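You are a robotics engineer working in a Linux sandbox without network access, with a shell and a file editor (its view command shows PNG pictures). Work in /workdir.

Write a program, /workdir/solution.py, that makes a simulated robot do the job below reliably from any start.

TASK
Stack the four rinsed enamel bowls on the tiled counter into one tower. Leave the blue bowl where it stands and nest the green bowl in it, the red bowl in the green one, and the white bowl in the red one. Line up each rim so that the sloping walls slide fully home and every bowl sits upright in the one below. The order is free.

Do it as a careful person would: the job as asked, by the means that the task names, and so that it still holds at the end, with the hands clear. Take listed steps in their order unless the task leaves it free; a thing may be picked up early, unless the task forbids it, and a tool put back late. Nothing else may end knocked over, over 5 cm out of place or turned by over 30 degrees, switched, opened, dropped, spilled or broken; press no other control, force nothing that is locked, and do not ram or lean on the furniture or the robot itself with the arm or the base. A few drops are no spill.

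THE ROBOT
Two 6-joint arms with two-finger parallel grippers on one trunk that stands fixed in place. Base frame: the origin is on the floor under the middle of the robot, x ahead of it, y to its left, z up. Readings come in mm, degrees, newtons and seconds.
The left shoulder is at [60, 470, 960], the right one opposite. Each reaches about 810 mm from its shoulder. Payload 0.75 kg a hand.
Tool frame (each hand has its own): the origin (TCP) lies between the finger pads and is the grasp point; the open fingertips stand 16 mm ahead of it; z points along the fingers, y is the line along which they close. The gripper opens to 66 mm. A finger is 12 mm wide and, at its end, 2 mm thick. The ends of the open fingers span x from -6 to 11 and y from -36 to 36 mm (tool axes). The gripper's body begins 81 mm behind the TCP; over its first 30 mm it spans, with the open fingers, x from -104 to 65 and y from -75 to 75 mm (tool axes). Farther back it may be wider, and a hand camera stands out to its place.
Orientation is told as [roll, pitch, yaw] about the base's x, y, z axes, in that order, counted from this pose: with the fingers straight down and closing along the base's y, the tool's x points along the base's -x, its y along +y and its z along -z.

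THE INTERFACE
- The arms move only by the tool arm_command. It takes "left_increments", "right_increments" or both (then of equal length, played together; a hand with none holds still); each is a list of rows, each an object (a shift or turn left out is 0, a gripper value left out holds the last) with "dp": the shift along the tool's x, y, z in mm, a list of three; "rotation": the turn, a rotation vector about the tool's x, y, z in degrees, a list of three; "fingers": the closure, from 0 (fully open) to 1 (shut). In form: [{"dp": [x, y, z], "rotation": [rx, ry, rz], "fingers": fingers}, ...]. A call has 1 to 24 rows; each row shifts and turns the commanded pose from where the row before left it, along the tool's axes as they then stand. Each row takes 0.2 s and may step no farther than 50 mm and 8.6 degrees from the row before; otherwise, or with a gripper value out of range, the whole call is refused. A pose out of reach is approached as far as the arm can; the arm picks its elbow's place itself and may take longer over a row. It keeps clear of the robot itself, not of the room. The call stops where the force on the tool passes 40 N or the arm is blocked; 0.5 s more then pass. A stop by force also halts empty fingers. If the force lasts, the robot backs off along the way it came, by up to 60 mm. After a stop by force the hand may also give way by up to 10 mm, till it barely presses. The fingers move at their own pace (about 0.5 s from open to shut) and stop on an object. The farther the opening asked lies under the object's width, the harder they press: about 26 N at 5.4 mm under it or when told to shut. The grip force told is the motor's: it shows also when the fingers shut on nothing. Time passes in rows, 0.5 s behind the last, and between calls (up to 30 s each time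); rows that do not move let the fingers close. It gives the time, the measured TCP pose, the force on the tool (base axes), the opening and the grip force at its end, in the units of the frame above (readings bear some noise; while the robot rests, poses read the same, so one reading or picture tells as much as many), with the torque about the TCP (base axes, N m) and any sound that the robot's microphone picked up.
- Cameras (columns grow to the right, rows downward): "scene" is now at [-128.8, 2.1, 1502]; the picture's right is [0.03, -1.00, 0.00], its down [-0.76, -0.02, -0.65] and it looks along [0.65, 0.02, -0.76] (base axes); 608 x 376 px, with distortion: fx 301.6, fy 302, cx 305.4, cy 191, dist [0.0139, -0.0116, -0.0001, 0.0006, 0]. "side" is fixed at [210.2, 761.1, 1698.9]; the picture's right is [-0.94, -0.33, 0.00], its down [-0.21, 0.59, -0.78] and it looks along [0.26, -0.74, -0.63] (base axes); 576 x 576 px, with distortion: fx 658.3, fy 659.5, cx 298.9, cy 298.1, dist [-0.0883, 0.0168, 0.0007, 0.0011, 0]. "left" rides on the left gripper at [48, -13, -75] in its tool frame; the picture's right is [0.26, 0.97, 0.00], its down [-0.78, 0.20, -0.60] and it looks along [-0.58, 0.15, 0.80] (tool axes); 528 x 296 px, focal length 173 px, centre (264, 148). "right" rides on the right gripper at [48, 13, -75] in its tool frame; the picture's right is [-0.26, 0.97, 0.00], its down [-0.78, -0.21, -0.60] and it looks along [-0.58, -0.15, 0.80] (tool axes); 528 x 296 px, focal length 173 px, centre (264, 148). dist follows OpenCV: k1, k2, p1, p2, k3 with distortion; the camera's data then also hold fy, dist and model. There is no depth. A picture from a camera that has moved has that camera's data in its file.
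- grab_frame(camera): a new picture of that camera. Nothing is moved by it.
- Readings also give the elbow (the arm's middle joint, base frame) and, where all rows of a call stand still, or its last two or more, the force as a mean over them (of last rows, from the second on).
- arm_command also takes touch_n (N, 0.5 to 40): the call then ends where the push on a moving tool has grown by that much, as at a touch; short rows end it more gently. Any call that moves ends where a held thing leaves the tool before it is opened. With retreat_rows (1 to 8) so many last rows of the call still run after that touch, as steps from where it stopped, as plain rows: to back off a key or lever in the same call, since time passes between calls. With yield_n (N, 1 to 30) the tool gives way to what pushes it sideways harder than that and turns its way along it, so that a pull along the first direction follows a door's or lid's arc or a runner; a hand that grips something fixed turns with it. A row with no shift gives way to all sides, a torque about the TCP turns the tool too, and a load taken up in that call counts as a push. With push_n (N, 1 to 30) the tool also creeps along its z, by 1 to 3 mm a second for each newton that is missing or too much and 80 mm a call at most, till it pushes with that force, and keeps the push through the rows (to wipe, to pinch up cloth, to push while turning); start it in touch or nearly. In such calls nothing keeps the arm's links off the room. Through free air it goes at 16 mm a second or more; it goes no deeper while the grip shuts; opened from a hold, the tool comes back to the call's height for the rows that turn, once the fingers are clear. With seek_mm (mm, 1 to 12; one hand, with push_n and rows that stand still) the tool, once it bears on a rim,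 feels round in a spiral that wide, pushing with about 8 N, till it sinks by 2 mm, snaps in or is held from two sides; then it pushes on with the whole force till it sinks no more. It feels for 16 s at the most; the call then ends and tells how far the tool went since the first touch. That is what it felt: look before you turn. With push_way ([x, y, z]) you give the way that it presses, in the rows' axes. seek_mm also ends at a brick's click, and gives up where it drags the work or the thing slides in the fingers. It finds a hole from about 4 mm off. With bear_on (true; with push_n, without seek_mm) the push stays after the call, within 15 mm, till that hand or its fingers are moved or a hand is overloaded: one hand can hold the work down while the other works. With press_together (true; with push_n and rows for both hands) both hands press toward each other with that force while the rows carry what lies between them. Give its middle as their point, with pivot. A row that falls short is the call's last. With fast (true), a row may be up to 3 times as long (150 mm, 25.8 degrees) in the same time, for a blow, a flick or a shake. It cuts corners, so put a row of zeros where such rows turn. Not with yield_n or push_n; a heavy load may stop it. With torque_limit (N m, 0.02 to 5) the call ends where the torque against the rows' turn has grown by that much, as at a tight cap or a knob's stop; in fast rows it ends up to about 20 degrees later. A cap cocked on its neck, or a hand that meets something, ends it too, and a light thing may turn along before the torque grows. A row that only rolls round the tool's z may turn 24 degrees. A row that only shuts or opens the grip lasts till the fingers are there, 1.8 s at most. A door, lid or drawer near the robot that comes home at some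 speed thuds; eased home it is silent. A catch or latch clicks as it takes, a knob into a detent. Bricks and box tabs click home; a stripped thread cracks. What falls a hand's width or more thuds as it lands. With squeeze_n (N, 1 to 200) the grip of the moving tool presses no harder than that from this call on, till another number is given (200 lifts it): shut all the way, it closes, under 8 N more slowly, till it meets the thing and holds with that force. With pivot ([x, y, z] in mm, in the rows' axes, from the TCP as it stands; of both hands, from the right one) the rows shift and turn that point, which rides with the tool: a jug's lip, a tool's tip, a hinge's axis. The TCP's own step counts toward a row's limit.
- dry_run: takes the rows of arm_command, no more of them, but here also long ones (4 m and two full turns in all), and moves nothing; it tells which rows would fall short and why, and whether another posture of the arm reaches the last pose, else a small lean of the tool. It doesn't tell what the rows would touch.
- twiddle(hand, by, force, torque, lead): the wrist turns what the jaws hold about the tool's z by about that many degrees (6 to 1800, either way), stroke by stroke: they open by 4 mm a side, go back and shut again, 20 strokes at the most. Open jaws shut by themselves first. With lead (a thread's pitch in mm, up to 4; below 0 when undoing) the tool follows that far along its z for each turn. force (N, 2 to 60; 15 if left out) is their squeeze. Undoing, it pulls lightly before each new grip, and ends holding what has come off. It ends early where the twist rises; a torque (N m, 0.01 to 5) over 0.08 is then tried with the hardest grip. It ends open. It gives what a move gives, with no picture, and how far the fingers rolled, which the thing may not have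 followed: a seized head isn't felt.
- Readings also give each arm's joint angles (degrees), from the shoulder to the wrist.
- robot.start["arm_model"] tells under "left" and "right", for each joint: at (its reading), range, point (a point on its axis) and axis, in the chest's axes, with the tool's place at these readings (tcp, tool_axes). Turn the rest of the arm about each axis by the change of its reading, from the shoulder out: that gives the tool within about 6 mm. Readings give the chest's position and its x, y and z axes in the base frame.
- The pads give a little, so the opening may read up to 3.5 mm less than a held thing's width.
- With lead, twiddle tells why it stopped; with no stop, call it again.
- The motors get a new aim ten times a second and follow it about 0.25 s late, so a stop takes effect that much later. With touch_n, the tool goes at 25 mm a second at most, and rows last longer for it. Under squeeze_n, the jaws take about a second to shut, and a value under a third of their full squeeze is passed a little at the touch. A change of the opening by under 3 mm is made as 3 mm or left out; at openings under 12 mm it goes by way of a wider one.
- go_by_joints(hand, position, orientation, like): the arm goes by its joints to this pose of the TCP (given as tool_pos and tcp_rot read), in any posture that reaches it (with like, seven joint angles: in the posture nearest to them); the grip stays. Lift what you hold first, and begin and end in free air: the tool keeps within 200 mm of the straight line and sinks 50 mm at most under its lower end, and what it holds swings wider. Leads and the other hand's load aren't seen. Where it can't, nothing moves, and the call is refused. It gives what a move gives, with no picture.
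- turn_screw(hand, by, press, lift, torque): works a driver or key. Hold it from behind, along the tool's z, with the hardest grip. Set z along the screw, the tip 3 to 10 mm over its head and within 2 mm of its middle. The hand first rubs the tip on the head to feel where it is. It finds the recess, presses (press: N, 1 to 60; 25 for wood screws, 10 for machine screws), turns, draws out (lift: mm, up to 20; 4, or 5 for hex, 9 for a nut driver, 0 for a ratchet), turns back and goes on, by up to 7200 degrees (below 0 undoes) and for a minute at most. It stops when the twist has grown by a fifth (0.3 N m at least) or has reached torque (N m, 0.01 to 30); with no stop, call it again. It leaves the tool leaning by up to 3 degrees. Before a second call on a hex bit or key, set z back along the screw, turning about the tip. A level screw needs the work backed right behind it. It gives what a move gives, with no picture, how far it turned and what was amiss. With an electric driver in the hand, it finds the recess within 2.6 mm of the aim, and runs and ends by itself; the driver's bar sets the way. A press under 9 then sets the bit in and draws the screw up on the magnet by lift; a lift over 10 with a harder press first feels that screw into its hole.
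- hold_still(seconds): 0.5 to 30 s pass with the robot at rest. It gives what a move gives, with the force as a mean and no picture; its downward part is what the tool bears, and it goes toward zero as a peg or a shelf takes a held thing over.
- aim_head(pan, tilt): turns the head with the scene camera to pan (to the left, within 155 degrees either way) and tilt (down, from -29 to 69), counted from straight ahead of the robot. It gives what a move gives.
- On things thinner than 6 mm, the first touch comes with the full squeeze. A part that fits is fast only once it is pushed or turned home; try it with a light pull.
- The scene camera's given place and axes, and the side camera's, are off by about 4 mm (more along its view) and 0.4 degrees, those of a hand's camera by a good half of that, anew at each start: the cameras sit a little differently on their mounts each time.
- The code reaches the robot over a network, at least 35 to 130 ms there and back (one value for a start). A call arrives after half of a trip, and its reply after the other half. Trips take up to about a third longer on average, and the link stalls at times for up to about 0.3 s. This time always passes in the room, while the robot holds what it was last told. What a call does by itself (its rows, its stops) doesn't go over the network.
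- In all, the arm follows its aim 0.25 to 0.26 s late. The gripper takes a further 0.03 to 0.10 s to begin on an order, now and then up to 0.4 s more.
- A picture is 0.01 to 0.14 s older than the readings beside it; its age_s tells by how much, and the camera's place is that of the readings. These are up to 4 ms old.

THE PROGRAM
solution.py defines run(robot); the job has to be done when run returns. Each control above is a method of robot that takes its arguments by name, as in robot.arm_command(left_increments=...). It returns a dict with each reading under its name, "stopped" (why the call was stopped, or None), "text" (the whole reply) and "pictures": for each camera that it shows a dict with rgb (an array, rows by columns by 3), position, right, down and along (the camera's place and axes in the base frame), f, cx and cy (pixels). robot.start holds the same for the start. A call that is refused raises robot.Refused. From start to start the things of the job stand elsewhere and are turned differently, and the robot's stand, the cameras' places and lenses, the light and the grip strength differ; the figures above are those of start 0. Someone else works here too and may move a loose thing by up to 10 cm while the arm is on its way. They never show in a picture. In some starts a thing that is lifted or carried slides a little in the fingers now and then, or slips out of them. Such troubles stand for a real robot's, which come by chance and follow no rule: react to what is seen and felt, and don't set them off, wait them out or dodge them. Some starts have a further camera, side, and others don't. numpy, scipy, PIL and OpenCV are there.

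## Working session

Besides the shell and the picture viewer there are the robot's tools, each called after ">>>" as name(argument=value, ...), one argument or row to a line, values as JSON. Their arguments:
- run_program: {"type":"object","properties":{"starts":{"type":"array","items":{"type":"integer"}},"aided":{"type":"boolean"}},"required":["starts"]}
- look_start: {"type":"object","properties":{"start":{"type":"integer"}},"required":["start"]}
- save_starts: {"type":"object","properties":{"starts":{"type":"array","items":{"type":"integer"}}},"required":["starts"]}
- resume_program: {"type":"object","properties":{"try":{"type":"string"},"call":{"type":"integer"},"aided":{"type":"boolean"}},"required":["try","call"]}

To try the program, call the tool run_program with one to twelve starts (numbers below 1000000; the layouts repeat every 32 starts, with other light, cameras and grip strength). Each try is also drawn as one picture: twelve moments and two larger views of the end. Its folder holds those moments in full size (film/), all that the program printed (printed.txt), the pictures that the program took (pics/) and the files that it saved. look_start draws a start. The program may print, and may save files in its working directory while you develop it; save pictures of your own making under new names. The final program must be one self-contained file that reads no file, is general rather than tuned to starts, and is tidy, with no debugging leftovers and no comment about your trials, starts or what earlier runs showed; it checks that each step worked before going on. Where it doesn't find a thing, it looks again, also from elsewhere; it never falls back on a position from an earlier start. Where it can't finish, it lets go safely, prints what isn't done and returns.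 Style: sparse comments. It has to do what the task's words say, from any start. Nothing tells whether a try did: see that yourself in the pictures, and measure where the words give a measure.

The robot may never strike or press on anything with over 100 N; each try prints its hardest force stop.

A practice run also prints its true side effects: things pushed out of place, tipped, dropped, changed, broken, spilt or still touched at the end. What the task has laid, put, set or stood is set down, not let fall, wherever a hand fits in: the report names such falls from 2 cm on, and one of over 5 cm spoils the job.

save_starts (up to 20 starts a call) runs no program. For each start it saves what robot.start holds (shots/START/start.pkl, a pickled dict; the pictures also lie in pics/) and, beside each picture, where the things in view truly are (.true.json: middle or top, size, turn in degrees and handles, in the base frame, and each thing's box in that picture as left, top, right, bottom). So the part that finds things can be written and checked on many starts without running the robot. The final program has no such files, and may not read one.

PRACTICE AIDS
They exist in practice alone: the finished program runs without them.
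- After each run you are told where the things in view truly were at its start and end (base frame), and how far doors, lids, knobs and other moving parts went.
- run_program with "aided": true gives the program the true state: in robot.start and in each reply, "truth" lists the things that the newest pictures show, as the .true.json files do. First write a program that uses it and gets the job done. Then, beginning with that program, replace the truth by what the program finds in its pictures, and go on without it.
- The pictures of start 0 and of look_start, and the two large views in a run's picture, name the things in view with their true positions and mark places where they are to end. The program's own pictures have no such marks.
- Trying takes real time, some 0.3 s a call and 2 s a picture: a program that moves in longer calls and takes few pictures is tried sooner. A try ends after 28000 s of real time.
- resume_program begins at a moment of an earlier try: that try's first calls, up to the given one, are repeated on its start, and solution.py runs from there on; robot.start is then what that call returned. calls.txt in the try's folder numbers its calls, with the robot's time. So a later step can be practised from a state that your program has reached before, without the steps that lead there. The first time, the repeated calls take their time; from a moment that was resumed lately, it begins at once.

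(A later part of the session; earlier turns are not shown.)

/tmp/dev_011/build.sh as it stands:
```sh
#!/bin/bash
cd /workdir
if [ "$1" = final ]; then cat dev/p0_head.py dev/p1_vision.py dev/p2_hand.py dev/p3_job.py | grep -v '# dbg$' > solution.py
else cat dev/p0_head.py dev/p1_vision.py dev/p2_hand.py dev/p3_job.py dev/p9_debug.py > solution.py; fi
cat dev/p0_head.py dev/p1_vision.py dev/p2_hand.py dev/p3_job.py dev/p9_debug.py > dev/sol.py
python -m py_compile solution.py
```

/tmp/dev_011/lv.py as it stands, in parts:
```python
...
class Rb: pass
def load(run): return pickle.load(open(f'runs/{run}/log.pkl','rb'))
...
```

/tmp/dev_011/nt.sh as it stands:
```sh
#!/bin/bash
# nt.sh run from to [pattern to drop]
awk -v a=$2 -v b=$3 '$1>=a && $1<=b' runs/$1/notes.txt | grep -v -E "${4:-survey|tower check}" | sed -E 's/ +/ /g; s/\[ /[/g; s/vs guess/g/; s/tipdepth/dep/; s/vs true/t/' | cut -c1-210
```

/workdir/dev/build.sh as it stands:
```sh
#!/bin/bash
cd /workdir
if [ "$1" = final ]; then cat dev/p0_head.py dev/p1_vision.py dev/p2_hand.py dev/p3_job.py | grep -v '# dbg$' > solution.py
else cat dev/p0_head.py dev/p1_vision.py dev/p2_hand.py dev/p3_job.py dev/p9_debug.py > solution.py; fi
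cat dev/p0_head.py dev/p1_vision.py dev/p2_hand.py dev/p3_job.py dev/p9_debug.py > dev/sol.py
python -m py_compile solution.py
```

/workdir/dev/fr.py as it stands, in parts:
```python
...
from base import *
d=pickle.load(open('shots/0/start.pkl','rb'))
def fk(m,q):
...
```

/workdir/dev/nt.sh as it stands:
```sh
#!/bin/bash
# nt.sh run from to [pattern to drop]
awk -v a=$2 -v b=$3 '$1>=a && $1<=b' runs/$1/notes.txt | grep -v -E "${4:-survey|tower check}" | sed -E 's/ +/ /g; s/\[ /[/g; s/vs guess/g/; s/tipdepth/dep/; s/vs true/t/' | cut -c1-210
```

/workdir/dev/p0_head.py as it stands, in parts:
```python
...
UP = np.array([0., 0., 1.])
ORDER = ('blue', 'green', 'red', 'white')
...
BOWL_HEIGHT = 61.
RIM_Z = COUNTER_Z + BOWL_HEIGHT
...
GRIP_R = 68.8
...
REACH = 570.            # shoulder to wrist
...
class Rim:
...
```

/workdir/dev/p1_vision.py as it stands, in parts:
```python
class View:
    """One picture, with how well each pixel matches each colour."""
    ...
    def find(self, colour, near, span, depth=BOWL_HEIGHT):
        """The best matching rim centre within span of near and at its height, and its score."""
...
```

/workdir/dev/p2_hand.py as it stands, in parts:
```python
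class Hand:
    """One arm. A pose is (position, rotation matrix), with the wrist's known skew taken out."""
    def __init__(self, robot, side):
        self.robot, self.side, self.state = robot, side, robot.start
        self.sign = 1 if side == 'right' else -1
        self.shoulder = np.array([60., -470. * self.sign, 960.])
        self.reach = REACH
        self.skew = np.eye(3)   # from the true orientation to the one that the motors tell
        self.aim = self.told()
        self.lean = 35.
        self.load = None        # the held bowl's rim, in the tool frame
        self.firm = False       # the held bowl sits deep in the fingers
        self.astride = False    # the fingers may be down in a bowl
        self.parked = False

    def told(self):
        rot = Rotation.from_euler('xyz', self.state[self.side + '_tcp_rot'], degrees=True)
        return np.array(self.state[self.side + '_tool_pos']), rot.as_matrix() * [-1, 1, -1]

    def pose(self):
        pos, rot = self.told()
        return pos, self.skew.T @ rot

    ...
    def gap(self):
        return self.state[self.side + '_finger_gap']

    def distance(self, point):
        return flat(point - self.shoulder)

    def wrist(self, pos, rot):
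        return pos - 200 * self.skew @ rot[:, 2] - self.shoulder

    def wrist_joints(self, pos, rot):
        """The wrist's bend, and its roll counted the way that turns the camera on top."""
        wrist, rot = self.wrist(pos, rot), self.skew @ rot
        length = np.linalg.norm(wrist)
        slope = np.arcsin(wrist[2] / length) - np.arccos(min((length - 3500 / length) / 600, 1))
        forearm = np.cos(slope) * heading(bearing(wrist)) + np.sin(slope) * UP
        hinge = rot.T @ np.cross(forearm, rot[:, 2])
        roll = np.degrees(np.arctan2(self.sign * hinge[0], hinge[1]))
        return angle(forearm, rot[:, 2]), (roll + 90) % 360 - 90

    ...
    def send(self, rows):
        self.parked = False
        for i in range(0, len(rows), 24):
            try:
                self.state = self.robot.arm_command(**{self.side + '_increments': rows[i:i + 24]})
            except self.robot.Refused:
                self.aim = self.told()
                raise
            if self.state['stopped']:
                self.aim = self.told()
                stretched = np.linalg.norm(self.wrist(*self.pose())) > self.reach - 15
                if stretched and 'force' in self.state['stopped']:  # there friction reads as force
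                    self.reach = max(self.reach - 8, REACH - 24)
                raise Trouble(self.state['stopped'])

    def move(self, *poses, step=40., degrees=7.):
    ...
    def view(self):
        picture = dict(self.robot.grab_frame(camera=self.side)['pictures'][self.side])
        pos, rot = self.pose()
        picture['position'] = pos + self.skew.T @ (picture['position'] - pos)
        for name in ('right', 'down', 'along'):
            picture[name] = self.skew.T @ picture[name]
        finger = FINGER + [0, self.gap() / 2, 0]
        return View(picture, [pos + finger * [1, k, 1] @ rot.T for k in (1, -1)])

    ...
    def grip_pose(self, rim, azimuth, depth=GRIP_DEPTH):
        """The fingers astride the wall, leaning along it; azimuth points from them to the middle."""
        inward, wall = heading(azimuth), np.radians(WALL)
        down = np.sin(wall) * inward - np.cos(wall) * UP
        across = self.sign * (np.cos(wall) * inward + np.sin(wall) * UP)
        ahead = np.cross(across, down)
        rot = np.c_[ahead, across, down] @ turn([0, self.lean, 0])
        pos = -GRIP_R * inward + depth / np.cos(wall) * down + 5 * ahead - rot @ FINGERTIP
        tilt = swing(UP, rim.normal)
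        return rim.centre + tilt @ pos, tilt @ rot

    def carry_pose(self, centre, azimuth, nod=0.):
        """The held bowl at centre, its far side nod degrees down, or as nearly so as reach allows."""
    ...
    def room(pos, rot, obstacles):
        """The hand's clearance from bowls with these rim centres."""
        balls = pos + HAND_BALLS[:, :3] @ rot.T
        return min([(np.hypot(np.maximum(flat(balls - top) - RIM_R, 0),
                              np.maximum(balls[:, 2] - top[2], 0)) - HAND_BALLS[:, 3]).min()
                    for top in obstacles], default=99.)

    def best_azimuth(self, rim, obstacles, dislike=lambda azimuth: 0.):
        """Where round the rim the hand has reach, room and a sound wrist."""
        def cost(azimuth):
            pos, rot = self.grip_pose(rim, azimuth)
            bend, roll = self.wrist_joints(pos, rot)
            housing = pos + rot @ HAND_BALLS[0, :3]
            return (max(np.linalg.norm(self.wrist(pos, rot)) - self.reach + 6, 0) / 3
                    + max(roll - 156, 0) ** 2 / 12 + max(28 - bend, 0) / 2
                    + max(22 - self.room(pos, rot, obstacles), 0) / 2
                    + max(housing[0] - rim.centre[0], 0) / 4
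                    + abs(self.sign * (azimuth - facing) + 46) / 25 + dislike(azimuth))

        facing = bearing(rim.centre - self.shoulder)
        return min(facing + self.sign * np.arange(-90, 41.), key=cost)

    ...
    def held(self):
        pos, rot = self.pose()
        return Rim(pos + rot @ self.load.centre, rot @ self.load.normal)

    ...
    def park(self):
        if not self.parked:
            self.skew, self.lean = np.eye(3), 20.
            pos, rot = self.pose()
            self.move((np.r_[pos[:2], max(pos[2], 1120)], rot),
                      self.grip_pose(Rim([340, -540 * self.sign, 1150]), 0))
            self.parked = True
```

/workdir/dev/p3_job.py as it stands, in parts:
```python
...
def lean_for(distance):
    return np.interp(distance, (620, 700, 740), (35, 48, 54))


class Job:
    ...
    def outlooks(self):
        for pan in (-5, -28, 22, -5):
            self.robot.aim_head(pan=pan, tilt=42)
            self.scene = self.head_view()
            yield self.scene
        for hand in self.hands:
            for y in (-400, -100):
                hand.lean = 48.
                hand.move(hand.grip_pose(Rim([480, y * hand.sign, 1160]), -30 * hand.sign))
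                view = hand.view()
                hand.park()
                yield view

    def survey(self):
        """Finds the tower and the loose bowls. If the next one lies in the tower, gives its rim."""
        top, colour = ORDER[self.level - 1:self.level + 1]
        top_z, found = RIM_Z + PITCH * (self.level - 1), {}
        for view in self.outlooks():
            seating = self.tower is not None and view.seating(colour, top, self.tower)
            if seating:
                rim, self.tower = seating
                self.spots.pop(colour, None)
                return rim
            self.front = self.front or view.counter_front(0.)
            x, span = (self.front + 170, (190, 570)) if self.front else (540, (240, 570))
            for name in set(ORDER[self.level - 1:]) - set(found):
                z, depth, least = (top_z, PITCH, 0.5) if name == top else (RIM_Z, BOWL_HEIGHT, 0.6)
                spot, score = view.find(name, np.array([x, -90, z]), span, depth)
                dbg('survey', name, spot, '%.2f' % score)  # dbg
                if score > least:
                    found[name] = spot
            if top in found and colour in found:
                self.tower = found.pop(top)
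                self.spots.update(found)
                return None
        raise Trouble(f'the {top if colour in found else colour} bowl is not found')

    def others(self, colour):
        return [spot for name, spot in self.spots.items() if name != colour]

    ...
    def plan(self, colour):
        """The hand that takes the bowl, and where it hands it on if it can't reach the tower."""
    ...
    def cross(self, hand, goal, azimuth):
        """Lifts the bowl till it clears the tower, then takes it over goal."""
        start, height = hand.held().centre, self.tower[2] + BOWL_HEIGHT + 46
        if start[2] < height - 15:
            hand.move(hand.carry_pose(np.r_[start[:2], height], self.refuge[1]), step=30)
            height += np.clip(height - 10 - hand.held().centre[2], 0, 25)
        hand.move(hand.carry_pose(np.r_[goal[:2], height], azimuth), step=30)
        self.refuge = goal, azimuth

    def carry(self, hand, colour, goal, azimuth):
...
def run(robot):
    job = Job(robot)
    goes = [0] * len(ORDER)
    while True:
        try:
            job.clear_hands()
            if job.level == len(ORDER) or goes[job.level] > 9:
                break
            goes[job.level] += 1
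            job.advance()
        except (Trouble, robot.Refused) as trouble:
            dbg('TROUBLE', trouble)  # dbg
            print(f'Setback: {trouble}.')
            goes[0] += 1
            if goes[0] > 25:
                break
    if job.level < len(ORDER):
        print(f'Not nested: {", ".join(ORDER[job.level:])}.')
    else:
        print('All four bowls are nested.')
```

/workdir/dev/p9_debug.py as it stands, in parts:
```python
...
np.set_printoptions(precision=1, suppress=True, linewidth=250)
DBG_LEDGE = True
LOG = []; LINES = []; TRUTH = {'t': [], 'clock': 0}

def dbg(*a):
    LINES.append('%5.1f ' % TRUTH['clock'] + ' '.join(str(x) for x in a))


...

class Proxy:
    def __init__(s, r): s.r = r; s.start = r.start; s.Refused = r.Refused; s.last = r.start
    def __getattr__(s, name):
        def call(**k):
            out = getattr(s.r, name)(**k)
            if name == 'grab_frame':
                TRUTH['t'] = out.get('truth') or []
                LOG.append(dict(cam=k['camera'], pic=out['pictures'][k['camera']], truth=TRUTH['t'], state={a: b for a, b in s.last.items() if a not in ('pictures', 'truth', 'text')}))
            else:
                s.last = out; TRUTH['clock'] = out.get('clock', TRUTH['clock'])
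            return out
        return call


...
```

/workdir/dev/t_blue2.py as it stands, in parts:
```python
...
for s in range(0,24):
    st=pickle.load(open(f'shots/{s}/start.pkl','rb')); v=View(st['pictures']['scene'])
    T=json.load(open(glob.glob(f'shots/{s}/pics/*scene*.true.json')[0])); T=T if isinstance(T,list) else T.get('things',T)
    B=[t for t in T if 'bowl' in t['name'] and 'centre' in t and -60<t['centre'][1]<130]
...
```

View /workdir/v.png

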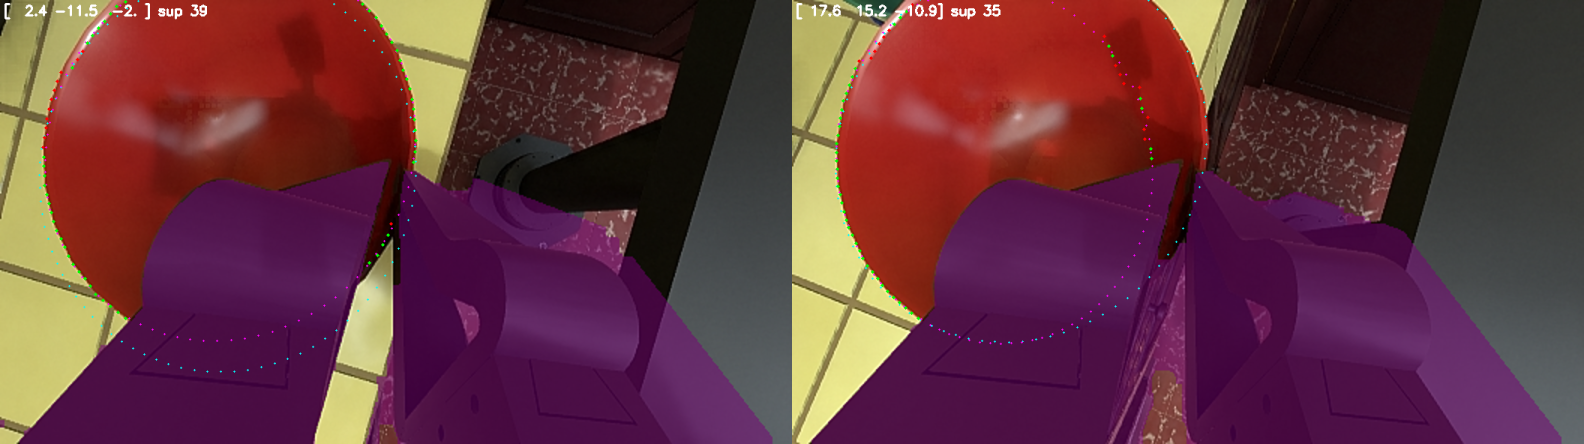

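```bash
cd /workdir && cp -r dev /tmp/dev_012 && python - <<'EOF'
s=open('dev/p2_hand.py').read()
s=s.replace("""        self.reach = REACH
""","""        self.way = -self.sign   # which way round the rim the hand leans
        self.reach = REACH
""")
s=s.replace("np.arctan2(self.sign * hinge[0], hinge[1])","np.arctan2(self.way * hinge[0], hinge[1])")
s=s.replace("across = self.sign * (np.cos(wall)","across = self.way * (np.cos(wall)")
s=s.replace("abs(self.sign * (azimuth - facing) + 46)","abs(self.way * (azimuth - facing) + 46)")
s=s.replace("facing + self.sign * np.arange(-90, 41.)","facing + self.way * np.arange(-90, 41.)")
s=s.replace("""            if self.state['stopped']:
""","""            if self.state['stopped']:
                dbg('STOP', self.told()[0], self.gap(), self.state[self.side + '_finger_force'], self.state[self.side + '_force'])  # dbg
""")
open('dev/p2_hand.py','w').write(s)
EOF
dev/build.sh; cat > dev/t_lean.py <<'EOF'
import sys,json,glob; sys.path.insert(0,'dev')
from lv import *
r=Rb(); r.start=pickle.load(open('shots/0/start.pkl','rb'))
def bowls(s):
    T=json.load(open(glob.glob(f'shots/{s}/pics/*scene*.true.json')[0])); T=T if isinstance(T,list) else T.get('things',T)
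    P=sorted([np.r_[t['centre'][:2],RIM_Z] for t in T if 'bowl' in t['name'] and 'centre' in t],key=lambda p:-p[1])
    if len(P)<4:
        v=View(pickle.load(open(f'shots/{s}/start.pkl','rb'))['pictures']['scene']); P.insert(1,v.find('blue',np.array([540,-90,RIM_Z]),(240,570),15)[0]-[5,0,0])
    return dict(zip(('red','blue','green','white'),P))
def rep(h,c,obs):
    az=h.best_azimuth(Rim(c),obs); pos,rot=h.grip_pose(Rim(c),az)
    return 'az%4.0f d%3.0f b%2.0f r%3.0f rm%2.0f'%(az,np.linalg.norm(h.wrist(pos,rot)),*h.wrist_joints(pos,rot),min(h.room(pos,rot,obs),99))
for s in map(int,sys.argv[1:]):
    B=bowls(s); job=Job(r); job.tower=B.pop('blue'); job.spots=B; job.front={0:435,1:435,2:435,5:435,6:485,13:435,14:335,17:435,22:485,3:385,21:335}[s]
    for colour in ORDER[1:]:
        for _ in range(2):
            h,relay=job.plan(colour); goal=job.tower+15*UP if relay is None else relay
            h.lean=lean_for(max(h.distance(job.spots[colour]),h.distance(goal)))
            print(s,colour[0],h.side[0],'%.0f'%h.lean,'|',rep(h,job.spots[colour],job.others(colour)+[job.tower]),'|',rep(h,goal,job.others(colour)+[job.tower]*(relay is not None)),'' if relay is None else relay[:2])
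            if relay is None: break
            job.spots[colour]=relay
        del job.spots[colour]; job.tower=job.tower+15*UP
EOF
python dev/t_lean.py 0 1 2 6 13 14 22 21
```

```text
0 g r 41 | az  76 d442 b37 r105 rm99 | az  93 d521 b46 r115 rm99 
0 r l 38 | az -69 d416 b36 r108 rm99 | az -92 d519 b49 r119 rm99 
0 w r 41 | az  45 d402 b35 r102 rm99 | az  93 d533 b50 r118 rm99 
1 g r 47 | az  76 d373 b33 r 85 rm75 | az  85 d542 b46 r109 rm99 
1 r l 35 | az -73 d402 b37 r114 rm99 | az -88 d447 b40 r116 rm99 [481.  92.]
1 r r 48 | az  98 d546 b45 r104 rm22 | az  85 d543 b47 r108 rm99 
1 w r 47 | az  48 d329 b33 r 81 rm99 | az  85 d552 b50 r113 rm99 
2 g r 35 | az  71 d419 b38 r115 rm56 | az  89 d457 b41 r117 rm99 [481. -76.]
2 g l 50 | az -98 d529 b42 r100 rm39 | az -85 d557 b47 r107 rm31 
2 r l 50 | az -74 d359 b34 r 74 rm99 | az -85 d562 b49 r109 rm99 
2 w r 35 | az  45 d361 b36 r112 rm99 | az  89 d457 b41 r117 rm99 [481. -76.]
2 w l 50 | az -98 d529 b42 r100 rm39 | az -89 d564 b47 r116 rm99 
6 g r 42 | az  71 d521 b44 r111 rm31 | az  84 d458 b38 r104 rm99 [ 531. -104.]
6 g l 54 | az -94 d577 b51 r101 rm22 | az -79 d563 b50 r 98 rm18 
6 r l 51 | az -73 d402 b35 r 77 rm99 | az -87 d564 b45 r113 rm99 
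6 w r 35 | az  53 d405 b37 r114 rm99 | az  84 d475 b42 r118 rm99 [ 531. -104.]
6 w l 54 | az -94 d577 b51 r101 rm22 | az -86 d564 b46 r110 rm99 
13 g r 37 | az  77 d412 b37 r111 rm99 | az  94 d503 b44 r117 rm99 [481.   0.]
13 g l 46 | az -94 d481 b38 r 98 rm58 | az -80 d542 b46 r109 rm60 
13 r l 46 | az -60 d416 b34 r 90 rm99 | az -80 d547 b48 r111 rm99 
13 w r 37 | az  43 d367 b35 r109 rm99 | az  94 d503 b44 r117 rm99 [481.   0.]
13 w l 46 | az -94 d481 b38 r 98 rm58 | az -80 d552 b50 r113 rm99 
14 g r 45 | az  57 d359 b56 r 64 rm22 | az  99 d537 b46 r110 rm99 
14 r l 35 | az -69 d393 b37 r114 rm99 | az -90 d463 b45 r120 rm99 
14 w r 45 | az  57 d231 b38 r 87 rm99 | az  99 d547 b50 r114 rm99 
22 g r 37 | az  74 d465 b40 r114 rm71 | az  88 d504 b44 r117 rm99 [531. -48.]
22 g l 51 | az -94 d539 b43 r101 rm36 | az -80 d559 b47 r106 rm67 
22 r l 51 | az -60 d387 b34 r 76 rm99 | az -80 d564 b49 r109 rm99 
22 w r 37 | az  52 d471 b41 r114 rm99 | az  88 d504 b44 r117 rm99 [531. -48.]
22 w l 51 | az -94 d539 b43 r101 rm36 | az -87 d564 b45 r121 rm99 
21 g r 45 | az  85 d323 b33 r 85 rm99 | az  95 d537 b46 r110 rm99 
21 r l 35 | az -78 d308 b35 r111 rm99 | az -90 d510 b49 r122 rm99 
21 w r 45 | az  43 d303 b33 r 84 rm99 | az  95 d548 b50 r114 rm99 
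```

```bash
cd /workdir && python - <<'EOF'
s=open('dev/p2_hand.py').read()
s=s.replace("self.grip_pose(Rim([340, -540 * self.sign, 1150]), 0))","self.grip_pose(Rim([340, -520 * self.sign, 1150]), 20 * (self.sign - self.way) / 2))")
open('dev/p2_hand.py','w').write(s)
s=open('dev/p3_job.py').read()
s=s.replace("1160]), -30 * hand.sign))","1160]), 25 * hand.sign - 50 * hand.way))")
s=s.replace("(RIM_Z, BOWL_HEIGHT, 0.6)","(RIM_Z, BOWL_HEIGHT, 0.68)")
s=s.replace("""        hand.move(hand.carry_pose(np.r_[goal[:2], height], azimuth), step=30)
        self.refuge = goal, azimuth
""","""        dbg_slip(self, hand)  # dbg
        hand.move(hand.carry_pose(np.r_[goal[:2], height], azimuth), step=30)
        self.refuge = goal, azimuth
""")
s=s.replace("goes[job.level] > 9","goes[job.level] > 9 + 2 * DBG_SLIPS")
open('dev/p3_job.py','w').write(s)
s=open('dev/p9_debug.py').read()
s=s.replace("DBG_LEDGE = True\n","DBG_LEDGE = False; DBG_SLIPS = 3; SLIP = {'n': {}, 'arm': None, 'reset': False}\n")
s=s.replace('''class Proxy:''','''def dbg_slip(job, hand):
    n = SLIP['n'].get(job.level, 0)
    if n < DBG_SLIPS:
        SLIP['n'][job.level] = n + 1; SLIP['arm'] = (n + job.level) % 4
        dbg('SLIPTEST', ORDER[job.level], 'row', SLIP['arm'], 'from', hand.held().centre, 'az %.0f' % job.refuge[1], 'tower', job.tower, 'front', job.front)


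class Proxy:''')
s=s.replace('''            out = getattr(s.r, name)(**k)
''','''            if name == 'arm_command':
                key = [a for a in k if 'increments' in a][0]
                if SLIP['arm'] is not None:
                    n, rows = SLIP['arm'], k[key]; SLIP['arm'] = None; SLIP['reset'] = True
                    if n and s.r.arm_command(**{key: rows[:n]})['stopped']: dbg('early stop')
                    k = {key: [dict(r, fingers=1) for r in rows[n:] + [{}] * 3], 'squeeze_n': 3}
                elif SLIP['reset']:
                    SLIP['reset'] = False; k['squeeze_n'] = 200
            out = getattr(s.r, name)(**k)
''')
open('dev/p9_debug.py','w').write(s)
EOF
dev/build.sh
```

```text
(no output)
```

>>> run_program(
  starts=[3,2],
  aided=true,
)

```text
start 3: the program ran to its end; ended at 194 s after 170 calls; force stops 0; side effects: none; picture: runs/013_start3/film.png
truly, at the start (base frame, mm): enamel bowl middle [449.0, -212.0, 951.0], turned 80.0 degrees; enamel bowl top [560.0, 1.0, 924.0], turned -83.0 degrees; enamel bowl middle [520.0, 289.0, 951.0], turned -95.0 degrees; enamel bowl top [449.0, -214.0, 924.0], turned 80.0 degrees; enamel bowl middle [459.0, -448.0, 951.0], turned -107.0 degrees; enamel bowl top [520.0, 291.0, 924.0], turned -95.0 degrees; stove oven dial middle [340.0, 658.0, 833.0], turned to 0.0 degrees (shut 0.0, open 260.0); enamel bowl middle [560.0, -1.0, 951.0], turned -83.0 degrees
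truly, at the end (base frame, mm): enamel bowl middle [573.0, 30.0, 966.0], turned 88.0 degrees; enamel bowl middle [572.0, 26.0, 981.0], turned -112.0 degrees; enamel bowl top [573.0, 28.0, 939.0], turned 88.0 degrees; enamel bowl middle [574.0, 25.0, 998.0], turned -72.0 degrees; enamel bowl top [573.0, 28.0, 954.0], turned -112.0 degrees; pink dish cloth middle [337.0, -734.0, 921.0], its own corners [[233.0, -636.0, 921.0], [237.0, -833.0, 921.0], [436.0, -829.0, 921.0], [431.0, -632.0, 921.0]], 100% lying open; stove oven dial middle [340.0, 658.0, 833.0], turned to 0.0 degrees (shut 0.0, open 260.0)
truly, parts that move: stove oven dial turns from 0 (shut) to 260 (open) degrees: 0 at the start, 0 to 0 on the way, 0 at the end; stove front right knob turns from 0 (shut) to 160 (open) degrees: 0 at the start, 0 to 0 on the way, 0 at the end; left hot plate heat dial turns from 210 (shut) to 0 (open) degrees: 210 at the start, 210 to 210 on the way, 210 at the end; blender speed dial turns from 0 (shut) to 110 (open) degrees: 0 at the start, 0 to 0 on the way, 0 at the end; right hot plate heat dial turns from 210 (shut) to 0 (open) degrees: 210 at the start, 210 to 210 on the way, 210 at the end; dish cabinet right drawer slides from 0 (shut) to 312 (open) mm: 0 at the start, 0 to 0 on the way, 0 at the end; dish cabinet left drawer slides from 0 (shut) to 312 (open) mm: 0 at the start, 0 to 0 on the way, 0 at the end
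Setback: stopped in row 6 (right hand): the held thing left the tool; the commanded pose is now the measured one.
Setback: no firm grip on the white bowl.
All four bowls are nested.

start 2: the program ran to its end; ended at 204 s after 170 calls; force stops 0; side effects: none; picture: runs/013_start2/film.png
truly, at the start (base frame, mm): enamel bowl middle [543.0, -241.0, 951.0], turned 128.0 degrees; enamel bowl top [617.0, 25.0, 924.0], turned -6.0 degrees; enamel bowl middle [508.0, 230.0, 951.0], turned -153.0 degrees; enamel bowl top [544.0, -243.0, 924.0], turned 128.0 degrees; enamel bowl middle [529.0, -478.0, 951.0], turned 11.0 degrees; enamel bowl top [510.0, 231.0, 924.0], turned -153.0 degrees; stove oven dial middle [390.0, 657.0, 833.0], turned to 0.0 degrees (shut 0.0, open 260.0); enamel bowl middle [619.0, 25.0, 951.0], turned -6.0 degrees
truly, at the end (base frame, mm): enamel bowl middle [593.0, 37.0, 966.0], turned -157.0 degrees; enamel bowl top [595.0, 38.0, 924.0], turned 3.0 degrees; enamel bowl middle [593.0, 37.0, 981.0], turned -157.0 degrees; enamel bowl top [595.0, 38.0, 939.0], turned -157.0 degrees; enamel bowl middle [597.0, 40.0, 997.0], turned 43.0 degrees; enamel bowl top [595.0, 38.0, 954.0], turned -157.0 degrees; pink dish cloth middle [387.0, -734.0, 921.0], its own corners [[283.0, -636.0, 921.0], [287.0, -833.0, 921.0], [486.0, -829.0, 921.0], [481.0, -632.0, 921.0]], 100% lying open; stove oven dial middle [390.0, 657.0, 833.0], turned to 0.0 degrees (shut 0.0, open 260.0); stove front right knob middle [391.0, 814.0, 833.0], turned to 0.0 degrees (shut 0.0, open 160.0)
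truly, parts that move: stove oven dial turns from 0 (shut) to 260 (open) degrees: 0 at the start, 0 to 0 on the way, 0 at the end; stove front right knob turns from 0 (shut) to 160 (open) degrees: 0 at the start, 0 to 0 on the way, 0 at the end; right hot plate heat dial turns from 210 (shut) to 0 (open) degrees: 210 at the start, 210 to 210 on the way, 210 at the end; left hot plate heat dial turns from 210 (shut) to 0 (open) degrees: 210 at the start, 210 to 210 on the way, 210 at the end; dish cabinet right drawer slides from 0 (shut) to 312 (open) mm: 0 at the start, 0 to 0 on the way, 0 at the end; blender speed dial turns from 0 (shut) to 110 (open) degrees: 0 at the start, 0 to 0 on the way, 0 at the end; dish cabinet left drawer slides from 0 (shut) to 312 (open) mm: 0 at the start, 0 to 0 on the way, 0 at the end
All four bowls are nested.
```

```bash
cd /workdir && dev/nt.sh 013_start3 0 200 'survey|tower check|stage (18|45)|PLAN' | cut -c1-150 | head -90
```

```text
 13.0 look 1 blue g [0.8 1.4 2. ] n [1. -2.5] sup 82 dep -69.8 gap 65.9 | t [2.9 3.4 2. ] tilt 0 yaw 37.0
 16.8 look 2 green g [-0.2 -3. -0.5] n [-0.9 1. ] sup 70 dep -53.7 gap 40.0 | t [4.4 -0.2 -0.5] tilt 0 yaw 0.0
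 18.6 look 3 green g [1.5 -2.2 0.5] n [0. -1.7] sup 72 dep 5.1 gap 40.0 | t [4.8 -1.3 0.8] tilt 0 yaw 0.0
 19.6 grip green az 79 miss [-1. 2.2 -0.2] d 329 J [-57.6 30.6 -80.1]
 20.7 pinch gap 3.2
 21.9 look 4 green g [5.6 5.4 -4.8] n [1.5 0.1] sup 49 dep 7.7 gap 3.2 | t [10.8 1.4 -4.4] tilt 2 yaw 2.0
 23.3 look 6 green g [-6.2 -2.3 5. ] n [0.3 1.9] sup 49 dep 15.2 gap 3.2 | t [3.9 -0.3 1. ] tilt 2 yaw 5.0
 24.4 SLIPTEST green row 1 from [472.1 -165.1 1067.4] az 82 tower [561.8 3.2 981. ] front 384.0
 27.5 look 7 green g [-3.6 -7.5 -27.2] n [-3.1 24.5] sup 43 dep 15.1 gap 9.0 | t [-4.3 7. 1.9] tilt 25 yaw 8.0
 34.1 stage 2 lag [2.8 -0.9 12.3] off [2.4 0.4 2.9] [-8.4, -10.8, 1.5] d 539 J [-37.2 43.8 -107.9]
 34.1 look 9 green g [-0.4 0.3 -0.2] n [-1. -1.2] sup 47 dep 11.5 gap 3.5 | t [4. -1.1 0.7] tilt 1 yaw 12.0
 34.1 SEAT green az 89 [2. 0.7 2.7] tilt 1.6 lag [2.8 -0.9 12.3] [-8.4, -10.8, 1.5] TRUE (561,3,981 t0 y12) (562,3,997 t1 y12)
 42.4 HEAD green 10 rise -3.2 tilt 2.3 TRUE (562,3,996 t1 y12)
 47.5 look 12 green g [7.6 20.3 -19. ] n [2.8 -1.8] sup 96 dep -80.1 gap 65.9 | t [8.2 22.5 -4. ] tilt 0 yaw 12.0
 51.5 look 13 red g [5.2 18.2 -14.2] n [2.3 -0.3] sup 68 dep -64.2 gap 40.0 | t [7.6 18.2 -14.2] tilt 0 yaw 25.0
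 53.4 look 14 red g [-0.1 2.8 2.2] n [-1.8 0.1] sup 72 dep 8.6 gap 40.0 | t [10.6 20.7 -10.2] tilt 0 yaw 25.0
 54.4 grip red az -67 miss [0.7 -3.7 -0. ] d 371 J [-45.5 34.2 -97.6]
 55.7 pinch gap 6.4
 60.0 look 15 red g [-6.2 -5.1 -0.4] n [1.3 0.8] sup 78 dep -51.2 gap 40.3 | t [7.2 20.6 -11.7] tilt 0 yaw 21.0
 61.8 look 16 red g [0.3 1. 2.6] n [-1.2 -1.2] sup 73 dep 9.2 gap 40.3 | t [8.9 22.5 -8.7] tilt 0 yaw 21.0
 62.8 grip red az -48 miss [0.2 -0.2 -0.5] d 389 J [-50.6 54.3 -73.4]
 64.1 pinch gap 5.4
 68.4 look 17 red g [-0.6 -4.9 -4.3] n [1.3 1.1] sup 79 dep -56.3 gap 40.3 | t [8.2 16.5 -13.1] tilt 0 yaw 20.0
 70.2 look 18 red g [1.4 2.9 2.3] n [-1.6 -0.8] sup 74 dep 9.0 gap 40.3 | t [11.1 20.8 -11.4] tilt 0 yaw 20.0
 71.2 grip red az -67 miss [-0.5 -3.8 0.2] d 368 J [-46.1 34. -96.1]
 72.3 pinch gap 3.2
 73.5 look 19 red g [-7.4 -6. -1.5] n [1.9 -1.6] sup 51 dep 12.5 gap 3.2 | t [12.2 17. -14.5] tilt 3 yaw 10.0
 75.5 look 21 red g [-1.3 -0.2 2.7] n [2. -0.9] sup 54 dep 15.9 gap 3.2 | t [13.3 19.4 -11.7] tilt 1 yaw 8.0
 76.8 SLIPTEST red row 2 from [547.7 187.3 1078.8] az -69 tower [561.8 5.2 996. ] front 384.0
 80.3 look 22 red g [-8.7 -2.7 -15.2] n [-8.8 -3.5] sup 42 dep 15.4 gap 6.7 | t [13.9 17.7 -14. ] tilt 11 yaw 39.0
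 87.0 stage 2 lag [3.5 1.9 12.8] off [4.7 2.1 1.9] [-2.0, -0.3, 10.8] d 556 J [-37.1 55.2 -92.8]
 87.0 look 24 red g [20.6 -0.7 6. ] n [-3.3 12.8] sup 49 dep 1.8 gap 3.2 | t [26.3 18.1 4.3] tilt 3 yaw 8.0
 87.0 SEAT red az -71 [25.3 1.4 7.9] tilt 13.3 lag [3.5 1.9 12.8] [-2.0, -0.3, 10.8] TRUE (572,4,983 t3 y8) (573,6,998 t3 y8) (573,3,1024 t10 y6)
 95.2 HEAD red 25 rise -1.8 tilt 3.8 TRUE (569,22,996 t0 y10) (570,21,1013 t3 y10)
100.3 look 27 red g [-6.5 -0.5 6.1] n [-2.3 -3.4] sup 70 dep -61.2 gap 24.3 | t [1.3 3.4 4.1] tilt 3 yaw 10.0
105.1 look 28 white g [-0.8 -8.2 -2.8] n [0.8 0.5] sup 69 dep -53.1 gap 40.3 | t [1. -3.2 -2.8] tilt 0 yaw 13.0
106.8 look 29 white g [1.3 0. 1.6] n [0.7 0.6] sup 65 dep 8.9 gap 40.3 | t [3.2 -2.6 -0.1] tilt 0 yaw 13.0
107.8 grip white az 50 miss [-1.5 1.3 -0.5] d 260 J [-68. 31. -67.6]
108.9 pinch gap 3.2
110.3 look 30 white g [9.3 -0.2 -3.1] n [1.5 -2.2] sup 48 dep 9.3 gap 3.2 | t [11.6 -4. -2.8] tilt 2 yaw 13.0
113.9 look 32 white g [-9.6 -2.9 3.1] n [-1.1 1.7] sup 42 dep 14.1 gap 3.2 | t [1.4 -1.4 1.2] tilt 2 yaw 37.0
115.3 SLIPTEST white row 3 from [516.3 -153.9 1095.5] az 75 tower [577.6 25. 1011. ] front 384.0
118.3 STOP [560.8 -51.1 1120.7] 0.0 4.5 [-11.6, -13.8, -8.4]
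118.3 TROUBLE stopped in row 6 (right hand): the held thing left the tool; the commanded pose is now the measured one
126.3 HEAD white 33 rise 9.2 tilt 22.7 TRUE (569,22,996 t0 y9) (569,22,1011 t0 y9) (566,11,1042 t24 y13)
130.1 look 34 white g [1. 18.1 -15.1] n [10.5 19.9] sup 59 dep -86.2 gap 24.0 | t [7.2 20.6 9.1] tilt 0 yaw 9.0
133.5 look 35 white g [-0.8 -4.4 1.6] n [10.9 19.9] sup 67 dep -48.2 gap 40.0 | t [6.5 16.3 10.6] tilt 0 yaw 9.0
135.3 look 36 white g [5.7 -0.7 0.7] n [10.2 20.1] sup 68 dep 3.6 gap 40.0 | t [12.2 15.5 11.3] tilt 0 yaw 9.0
136.3 grip white az -70 miss [-2.7 -0. 0.1] d 545 J [-18.4 54.1 -98.3]
142.0 pinch gap 10.9
146.1 look 37 white g [-6.6 -1.2 -6. ] n [10.3 19.5] sup 53 dep -53.9 gap 40.0 | t [4.6 16.3 5.3] tilt 0 yaw 9.0
147.9 look 38 white g [5.2 0.4 5.1] n [11. 19.9] sup 47 dep 5.6 gap 40.0 | t [9.9 16.7 10.4] tilt 0 yaw 9.0
151.9 no settle [-11. 12.6 -0.4] d 568 J [-22.9 73.3 -82. ]
154.8 look 39 white g [-8.2 6. -3.8] n [10.7 19.9] sup 57 dep -50.5 gap 40.0 | t [4.7 16.7 6.6] tilt 0 yaw 10.0
156.6 look 40 white g [5.9 -1. 3.9] n [10.7 20.1] sup 51 dep 7.3 gap 40.0 | t [10.6 15.7 10.5] tilt 0 yaw 10.0
159.7 no settle [-7.3 7.8 -0.8] d 568 J [-23.3 73.2 -81.9]
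162.5 look 41 white g [-6.7 1.7 -3.4] n [11. 19.1] sup 56 dep -50.1 gap 40.0 | t [3.9 16.3 7.1] tilt 0 yaw 10.0
164.2 look 42 white g [5.8 -0. 3.9] n [11.1 19.3] sup 46 dep 5.6 gap 40.0 | t [9.8 16.3 11. ] tilt 0 yaw 10.0
168.2 no settle [-10.5 11.5 1.1] d 569 J [-23.6 75.4 -81.4]
171.1 look 43 white g [-8.1 5.3 -3. ] n [11.3 19.3] sup 60 dep -48.1 gap 40.0 | t [3.7 16.6 8.1] tilt 0 yaw 11.0
173.1 look 44 white g [5.6 -0.5 3.3] n [10.9 19.2] sup 55 dep 6.7 gap 40.0 | t [9.3 16.1 11.3] tilt 0 yaw 11.0
177.0 no settle [-6. 7.5 -0.7] d 567 J [-23.6 73.9 -82.6]
180.0 look 45 white g [-7.4 4.3 -13. ] n [6.4 0.4] sup 57 dep -43.7 gap 40.0 | t [3. 17.3 -1.6] tilt 0 yaw 13.0
181.8 look 46 white g [10.6 1.7 -0.7] n [3.7 0.5] sup 44 dep 3.0 gap 39.4 | t [12.6 20. -2.3] tilt 0 yaw 13.0
187.5 no settle [-9.7 17.7 8. ] d 560 J [-44.8 77.9 -78. ]
189.5 TROUBLE no firm grip on the white bowl
193.9 HEAD white 47 rise 0.4 tilt 3.0 TRUE (573,28,996 t0 y8) (573,28,1011 t0 y8) (573,27,1028 t3 y8)
```

```bash
cd /workdir && awk '$2>145 && $2<152' runs/012_start22/calls.txt; awk '$2>29 && $2<34' runs/012_start4/calls.txt; cat > solution.py <<'EOF'
import numpy as np
from scipy.spatial.transform import Rotation
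def run(robot):
    s = robot.start
    side = 'left' if s['left_finger_gap'] < 8 else 'right'
    R = Rotation.from_euler('xyz', s[side + '_tcp_rot'], degrees=True).as_matrix() * [-1, 1, -1]
    d = np.array([23., 18., 0]) if side == 'left' else np.array([5., 29., 0])
    def show(t, o):
        print(t, o['clock'], o[side + '_tool_pos'], o[side + '_finger_gap'], o[side + '_finger_force'], (o.get('stopped') or '')[:40])
    show('start', s)
    for k in range(4):
        o = robot.arm_command(**{side + '_increments': [{'dp': (R.T @ d).tolist()}]})
        show(k, o)
        if o['stopped']: break
    for k in range(2):
        show('hold', robot.hold_still(seconds=0.5))
    print(o['text'][-300:])
EOF
```

```text
126 145.1 s arm_command
127 146.3 s arm_command
128 147.4 s arm_command
129 147.5 s grab_frame
130 147.7 s grab_frame
131 149.7 s arm_command
132 150.4 s arm_command
133 151.6 s arm_command
22 29.7 s arm_command
23 29.7 s grab_frame
24 30.0 s grab_frame
25 31.0 s arm_command
26 31.1 s grab_frame
27 33.0 s arm_command
28 33.7 s arm_command
```

```bash
cd /workdir && sed -i 's/    d = np.array.*/    d = np.array([0., 0., 25.])/' solution.py
```

```text
(no output)
```

>>> resume_program(
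  try="012_start22",
  call=130,
)

```text
start 22: the program ran to its end; ended at 153 s after 6 calls; force stops 0; side effects: none; picture: runs/014_start22/film.png
truly, at the start (base frame, mm): enamel bowl middle [581.0, -191.0, 951.0], turned -20.0 degrees; enamel bowl top [657.0, 60.0, 924.0], turned -55.0 degrees; enamel bowl middle [584.0, 343.0, 951.0], turned -105.0 degrees; enamel bowl top [579.0, -190.0, 924.0], turned -20.0 degrees; enamel bowl middle [653.0, -404.0, 951.0], turned -87.0 degrees; enamel bowl top [585.0, 345.0, 924.0], turned -105.0 degrees; pink dish cloth middle [437.0, -734.0, 921.0], its own corners [[333.0, -636.0, 921.0], [337.0, -833.0, 921.0], [536.0, -829.0, 921.0], [531.0, -632.0, 921.0]], 100% lying open
truly, at the end (base frame, mm): enamel bowl middle [660.0, 63.0, 966.0], turned 9.0 degrees; enamel bowl top [658.0, 63.0, 924.0], turned -71.0 degrees; enamel bowl middle [658.0, 60.0, 983.0], turned -111.0 degrees; enamel bowl top [658.0, 63.0, 939.0], turned 9.0 degrees; enamel bowl middle [359.0, -65.0, 32.0], turned -69.0 degrees; enamel bowl top [661.0, 62.0, 957.0], turned -111.0 degrees; enamel bowl middle [659.0, 61.0, 951.0], turned -71.0 degrees; pink dish cloth middle [437.0, -734.0, 921.0], its own corners [[333.0, -636.0, 921.0], [337.0, -833.0, 921.0], [536.0, -829.0, 921.0], [531.0, -632.0, 921.0]], 100% lying open; left hot plate heat dial middle [789.0, -160.0, 959.0], turned to 210.0 degrees (shut 210.0, open 0.0); blender speed dial middle [812.0, 150.0, 975.0], turned to 0.0 degrees (shut 0.0, open 110.0)
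truly, parts that move: stove oven dial turns from 0 (shut) to 260 (open) degrees: 0 at the start, 0 to 0 on the way, 0 at the end; left hot plate heat dial turns from 210 (shut) to 0 (open) degrees: 210 at the start, 210 to 210 on the way, 210 at the end; right hot plate heat dial turns from 210 (shut) to 0 (open) degrees: 210 at the start, 210 to 210 on the way, 210 at the end; dish cabinet right drawer slides from 0 (shut) to 312 (open) mm: 0 at the start, 0 to 0 on the way, 0 at the end; blender speed dial turns from 0 (shut) to 110 (open) degrees: 0 at the start, 0 to 0 on the way, 0 at the end; dish cabinet left drawer slides from 0 (shut) to 312 (open) mm: 0 at the start, 0 to 0 on the way, 0 at the end
start 147.7 [460.0, -40.0, 983.7] 3.0 33.0 
0 148.7 [460.0, -40.1, 1006.6] 3.0 32.7 
1 149.4 [460.0, -40.2, 1030.0] 4.1 3.1 
2 150.1 [460.3, -39.9, 1057.0] 3.0 33.2 
3 150.9 [459.3, -38.9, 1088.1] 0.0 23.8 
hold 151.9 [459.3, -38.7, 1089.9] 0.0 23.6 
hold 152.9 [459.1, -38.8, 1090.4] 0.0 24.3 
force: 0.0
right_joint angles: [-38.8, -25.5, 0.0, 99.8, 24.5, 106.8, 55.8]
right_elbow: [1.1, -423.0, 1255.9]
left joints allow a turn about the tool's z of: [290.0, -50.0]
chest position: [0.1, 0.1, 959.8]
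chest axes: [[1.0, 0.0, 0.0], [0.0, 1.0, 0.0], [0.0, 0.0, 1.0]]
head pan, tilt: [-5.0, 41.9]
```

```bash
cd /workdir && dev/build.sh && python dev/lv.py 013_start3:3,4,6,24,30,32
```

```text
(no output)
```

View /workdir/v.png

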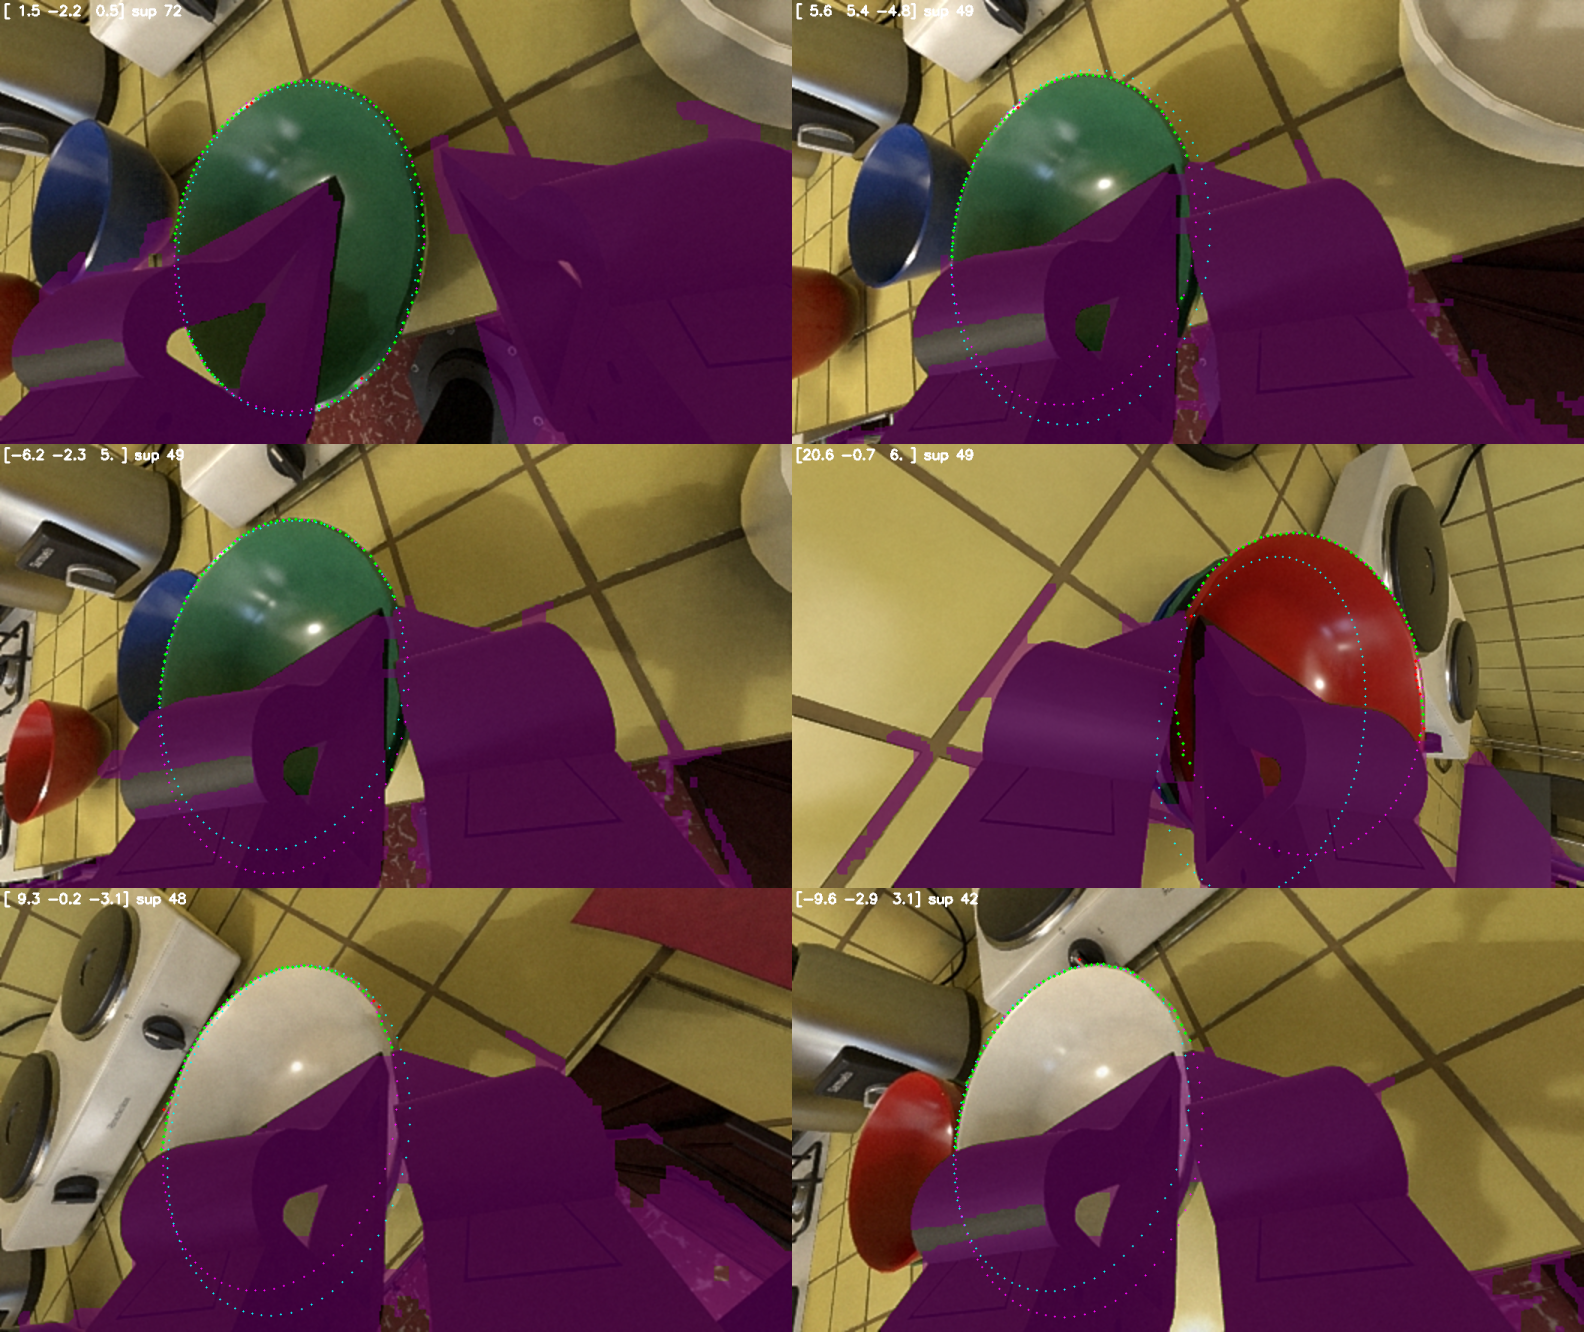

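```bash
cd /workdir && cat > dev/t_anchor.py <<'EOF'
import sys,glob; sys.path.insert(0,'dev')
from lv import *
for run in [p.split('/')[1] for a in sys.argv[1:] for p in sorted(glob.glob(f'runs/{a}*/log.pkl'))]:
  L=load(run)
  for side in ('right','left'):
    A=[]
    for i,e in enumerate(L):
        if e['cam']!=side or e.get('span')!=25 or e['rim'] is None or e['state'][side+'_finger_gap']>4.2: continue
        r=Rb(); r.start=e['state']; h=Hand(r,side); h.skew=e['skew']; pos,rot=h.pose()
        c,n=rot.T@(e['rim'][0]-pos),rot.T@e['rim'][1]
        A.append([abs(c[1]),np.degrees(np.arcsin(abs(n[1])))])
    A=np.array(A)
    if len(A): print(run,side,len(A),'med',np.median(A,0),'sd',A.std(0))
print(GRIP_R*np.cos(np.radians(13)))
EOF
python dev/t_anchor.py 012_start1 012_start2 012_start3 012_start4 012_start6 013
```

```text
012_start1 right 10 med [69.7 14.3] sd [0.4 1.2]
012_start1 left 2 med [77.  14.7] sd [7.8 0.4]
012_start13 right 4 med [69.6 14.8] sd [0.1 0.2]
012_start13 left 12 med [67.4 13.8] sd [0.7 1.6]
012_start14 right 7 med [67.  14.4] sd [0.5 1. ]
012_start14 left 7 med [69.1 13.7] sd [0.4 1. ]
012_start2 right 4 med [66.8 15.4] sd [0.5 0.8]
012_start2 left 10 med [66.5 13.9] sd [0.6 1.3]
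012_start22 right 4 med [64.6 14.6] sd [0.3 0.6]
012_start22 left 8 med [68.1 14.1] sd [0.7 1.2]
012_start3 right 8 med [65.4 14.8] sd [0.2 1.2]
012_start3 left 4 med [65.6 14.3] sd [0.4 0.9]
012_start4 right 10 med [68.1 14.1] sd [0.2 1.3]
012_start4 left 4 med [62.8 13.4] sd [0.3 0.4]
012_start6 right 4 med [64.8 14.2] sd [0.3 0.8]
012_start6 left 10 med [68.7 13.5] sd [0.6 1.1]
013_start2 right 4 med [67.4 13.2] sd [1.  1.2]
013_start2 left 9 med [67.4 13.4] sd [0.9 1.2]
013_start3 right 5 med [68.6 13.1] sd [1.6 1.3]
013_start3 left 3 med [66.7 13.6] sd [1.5 2. ]
67.03666045722419
```

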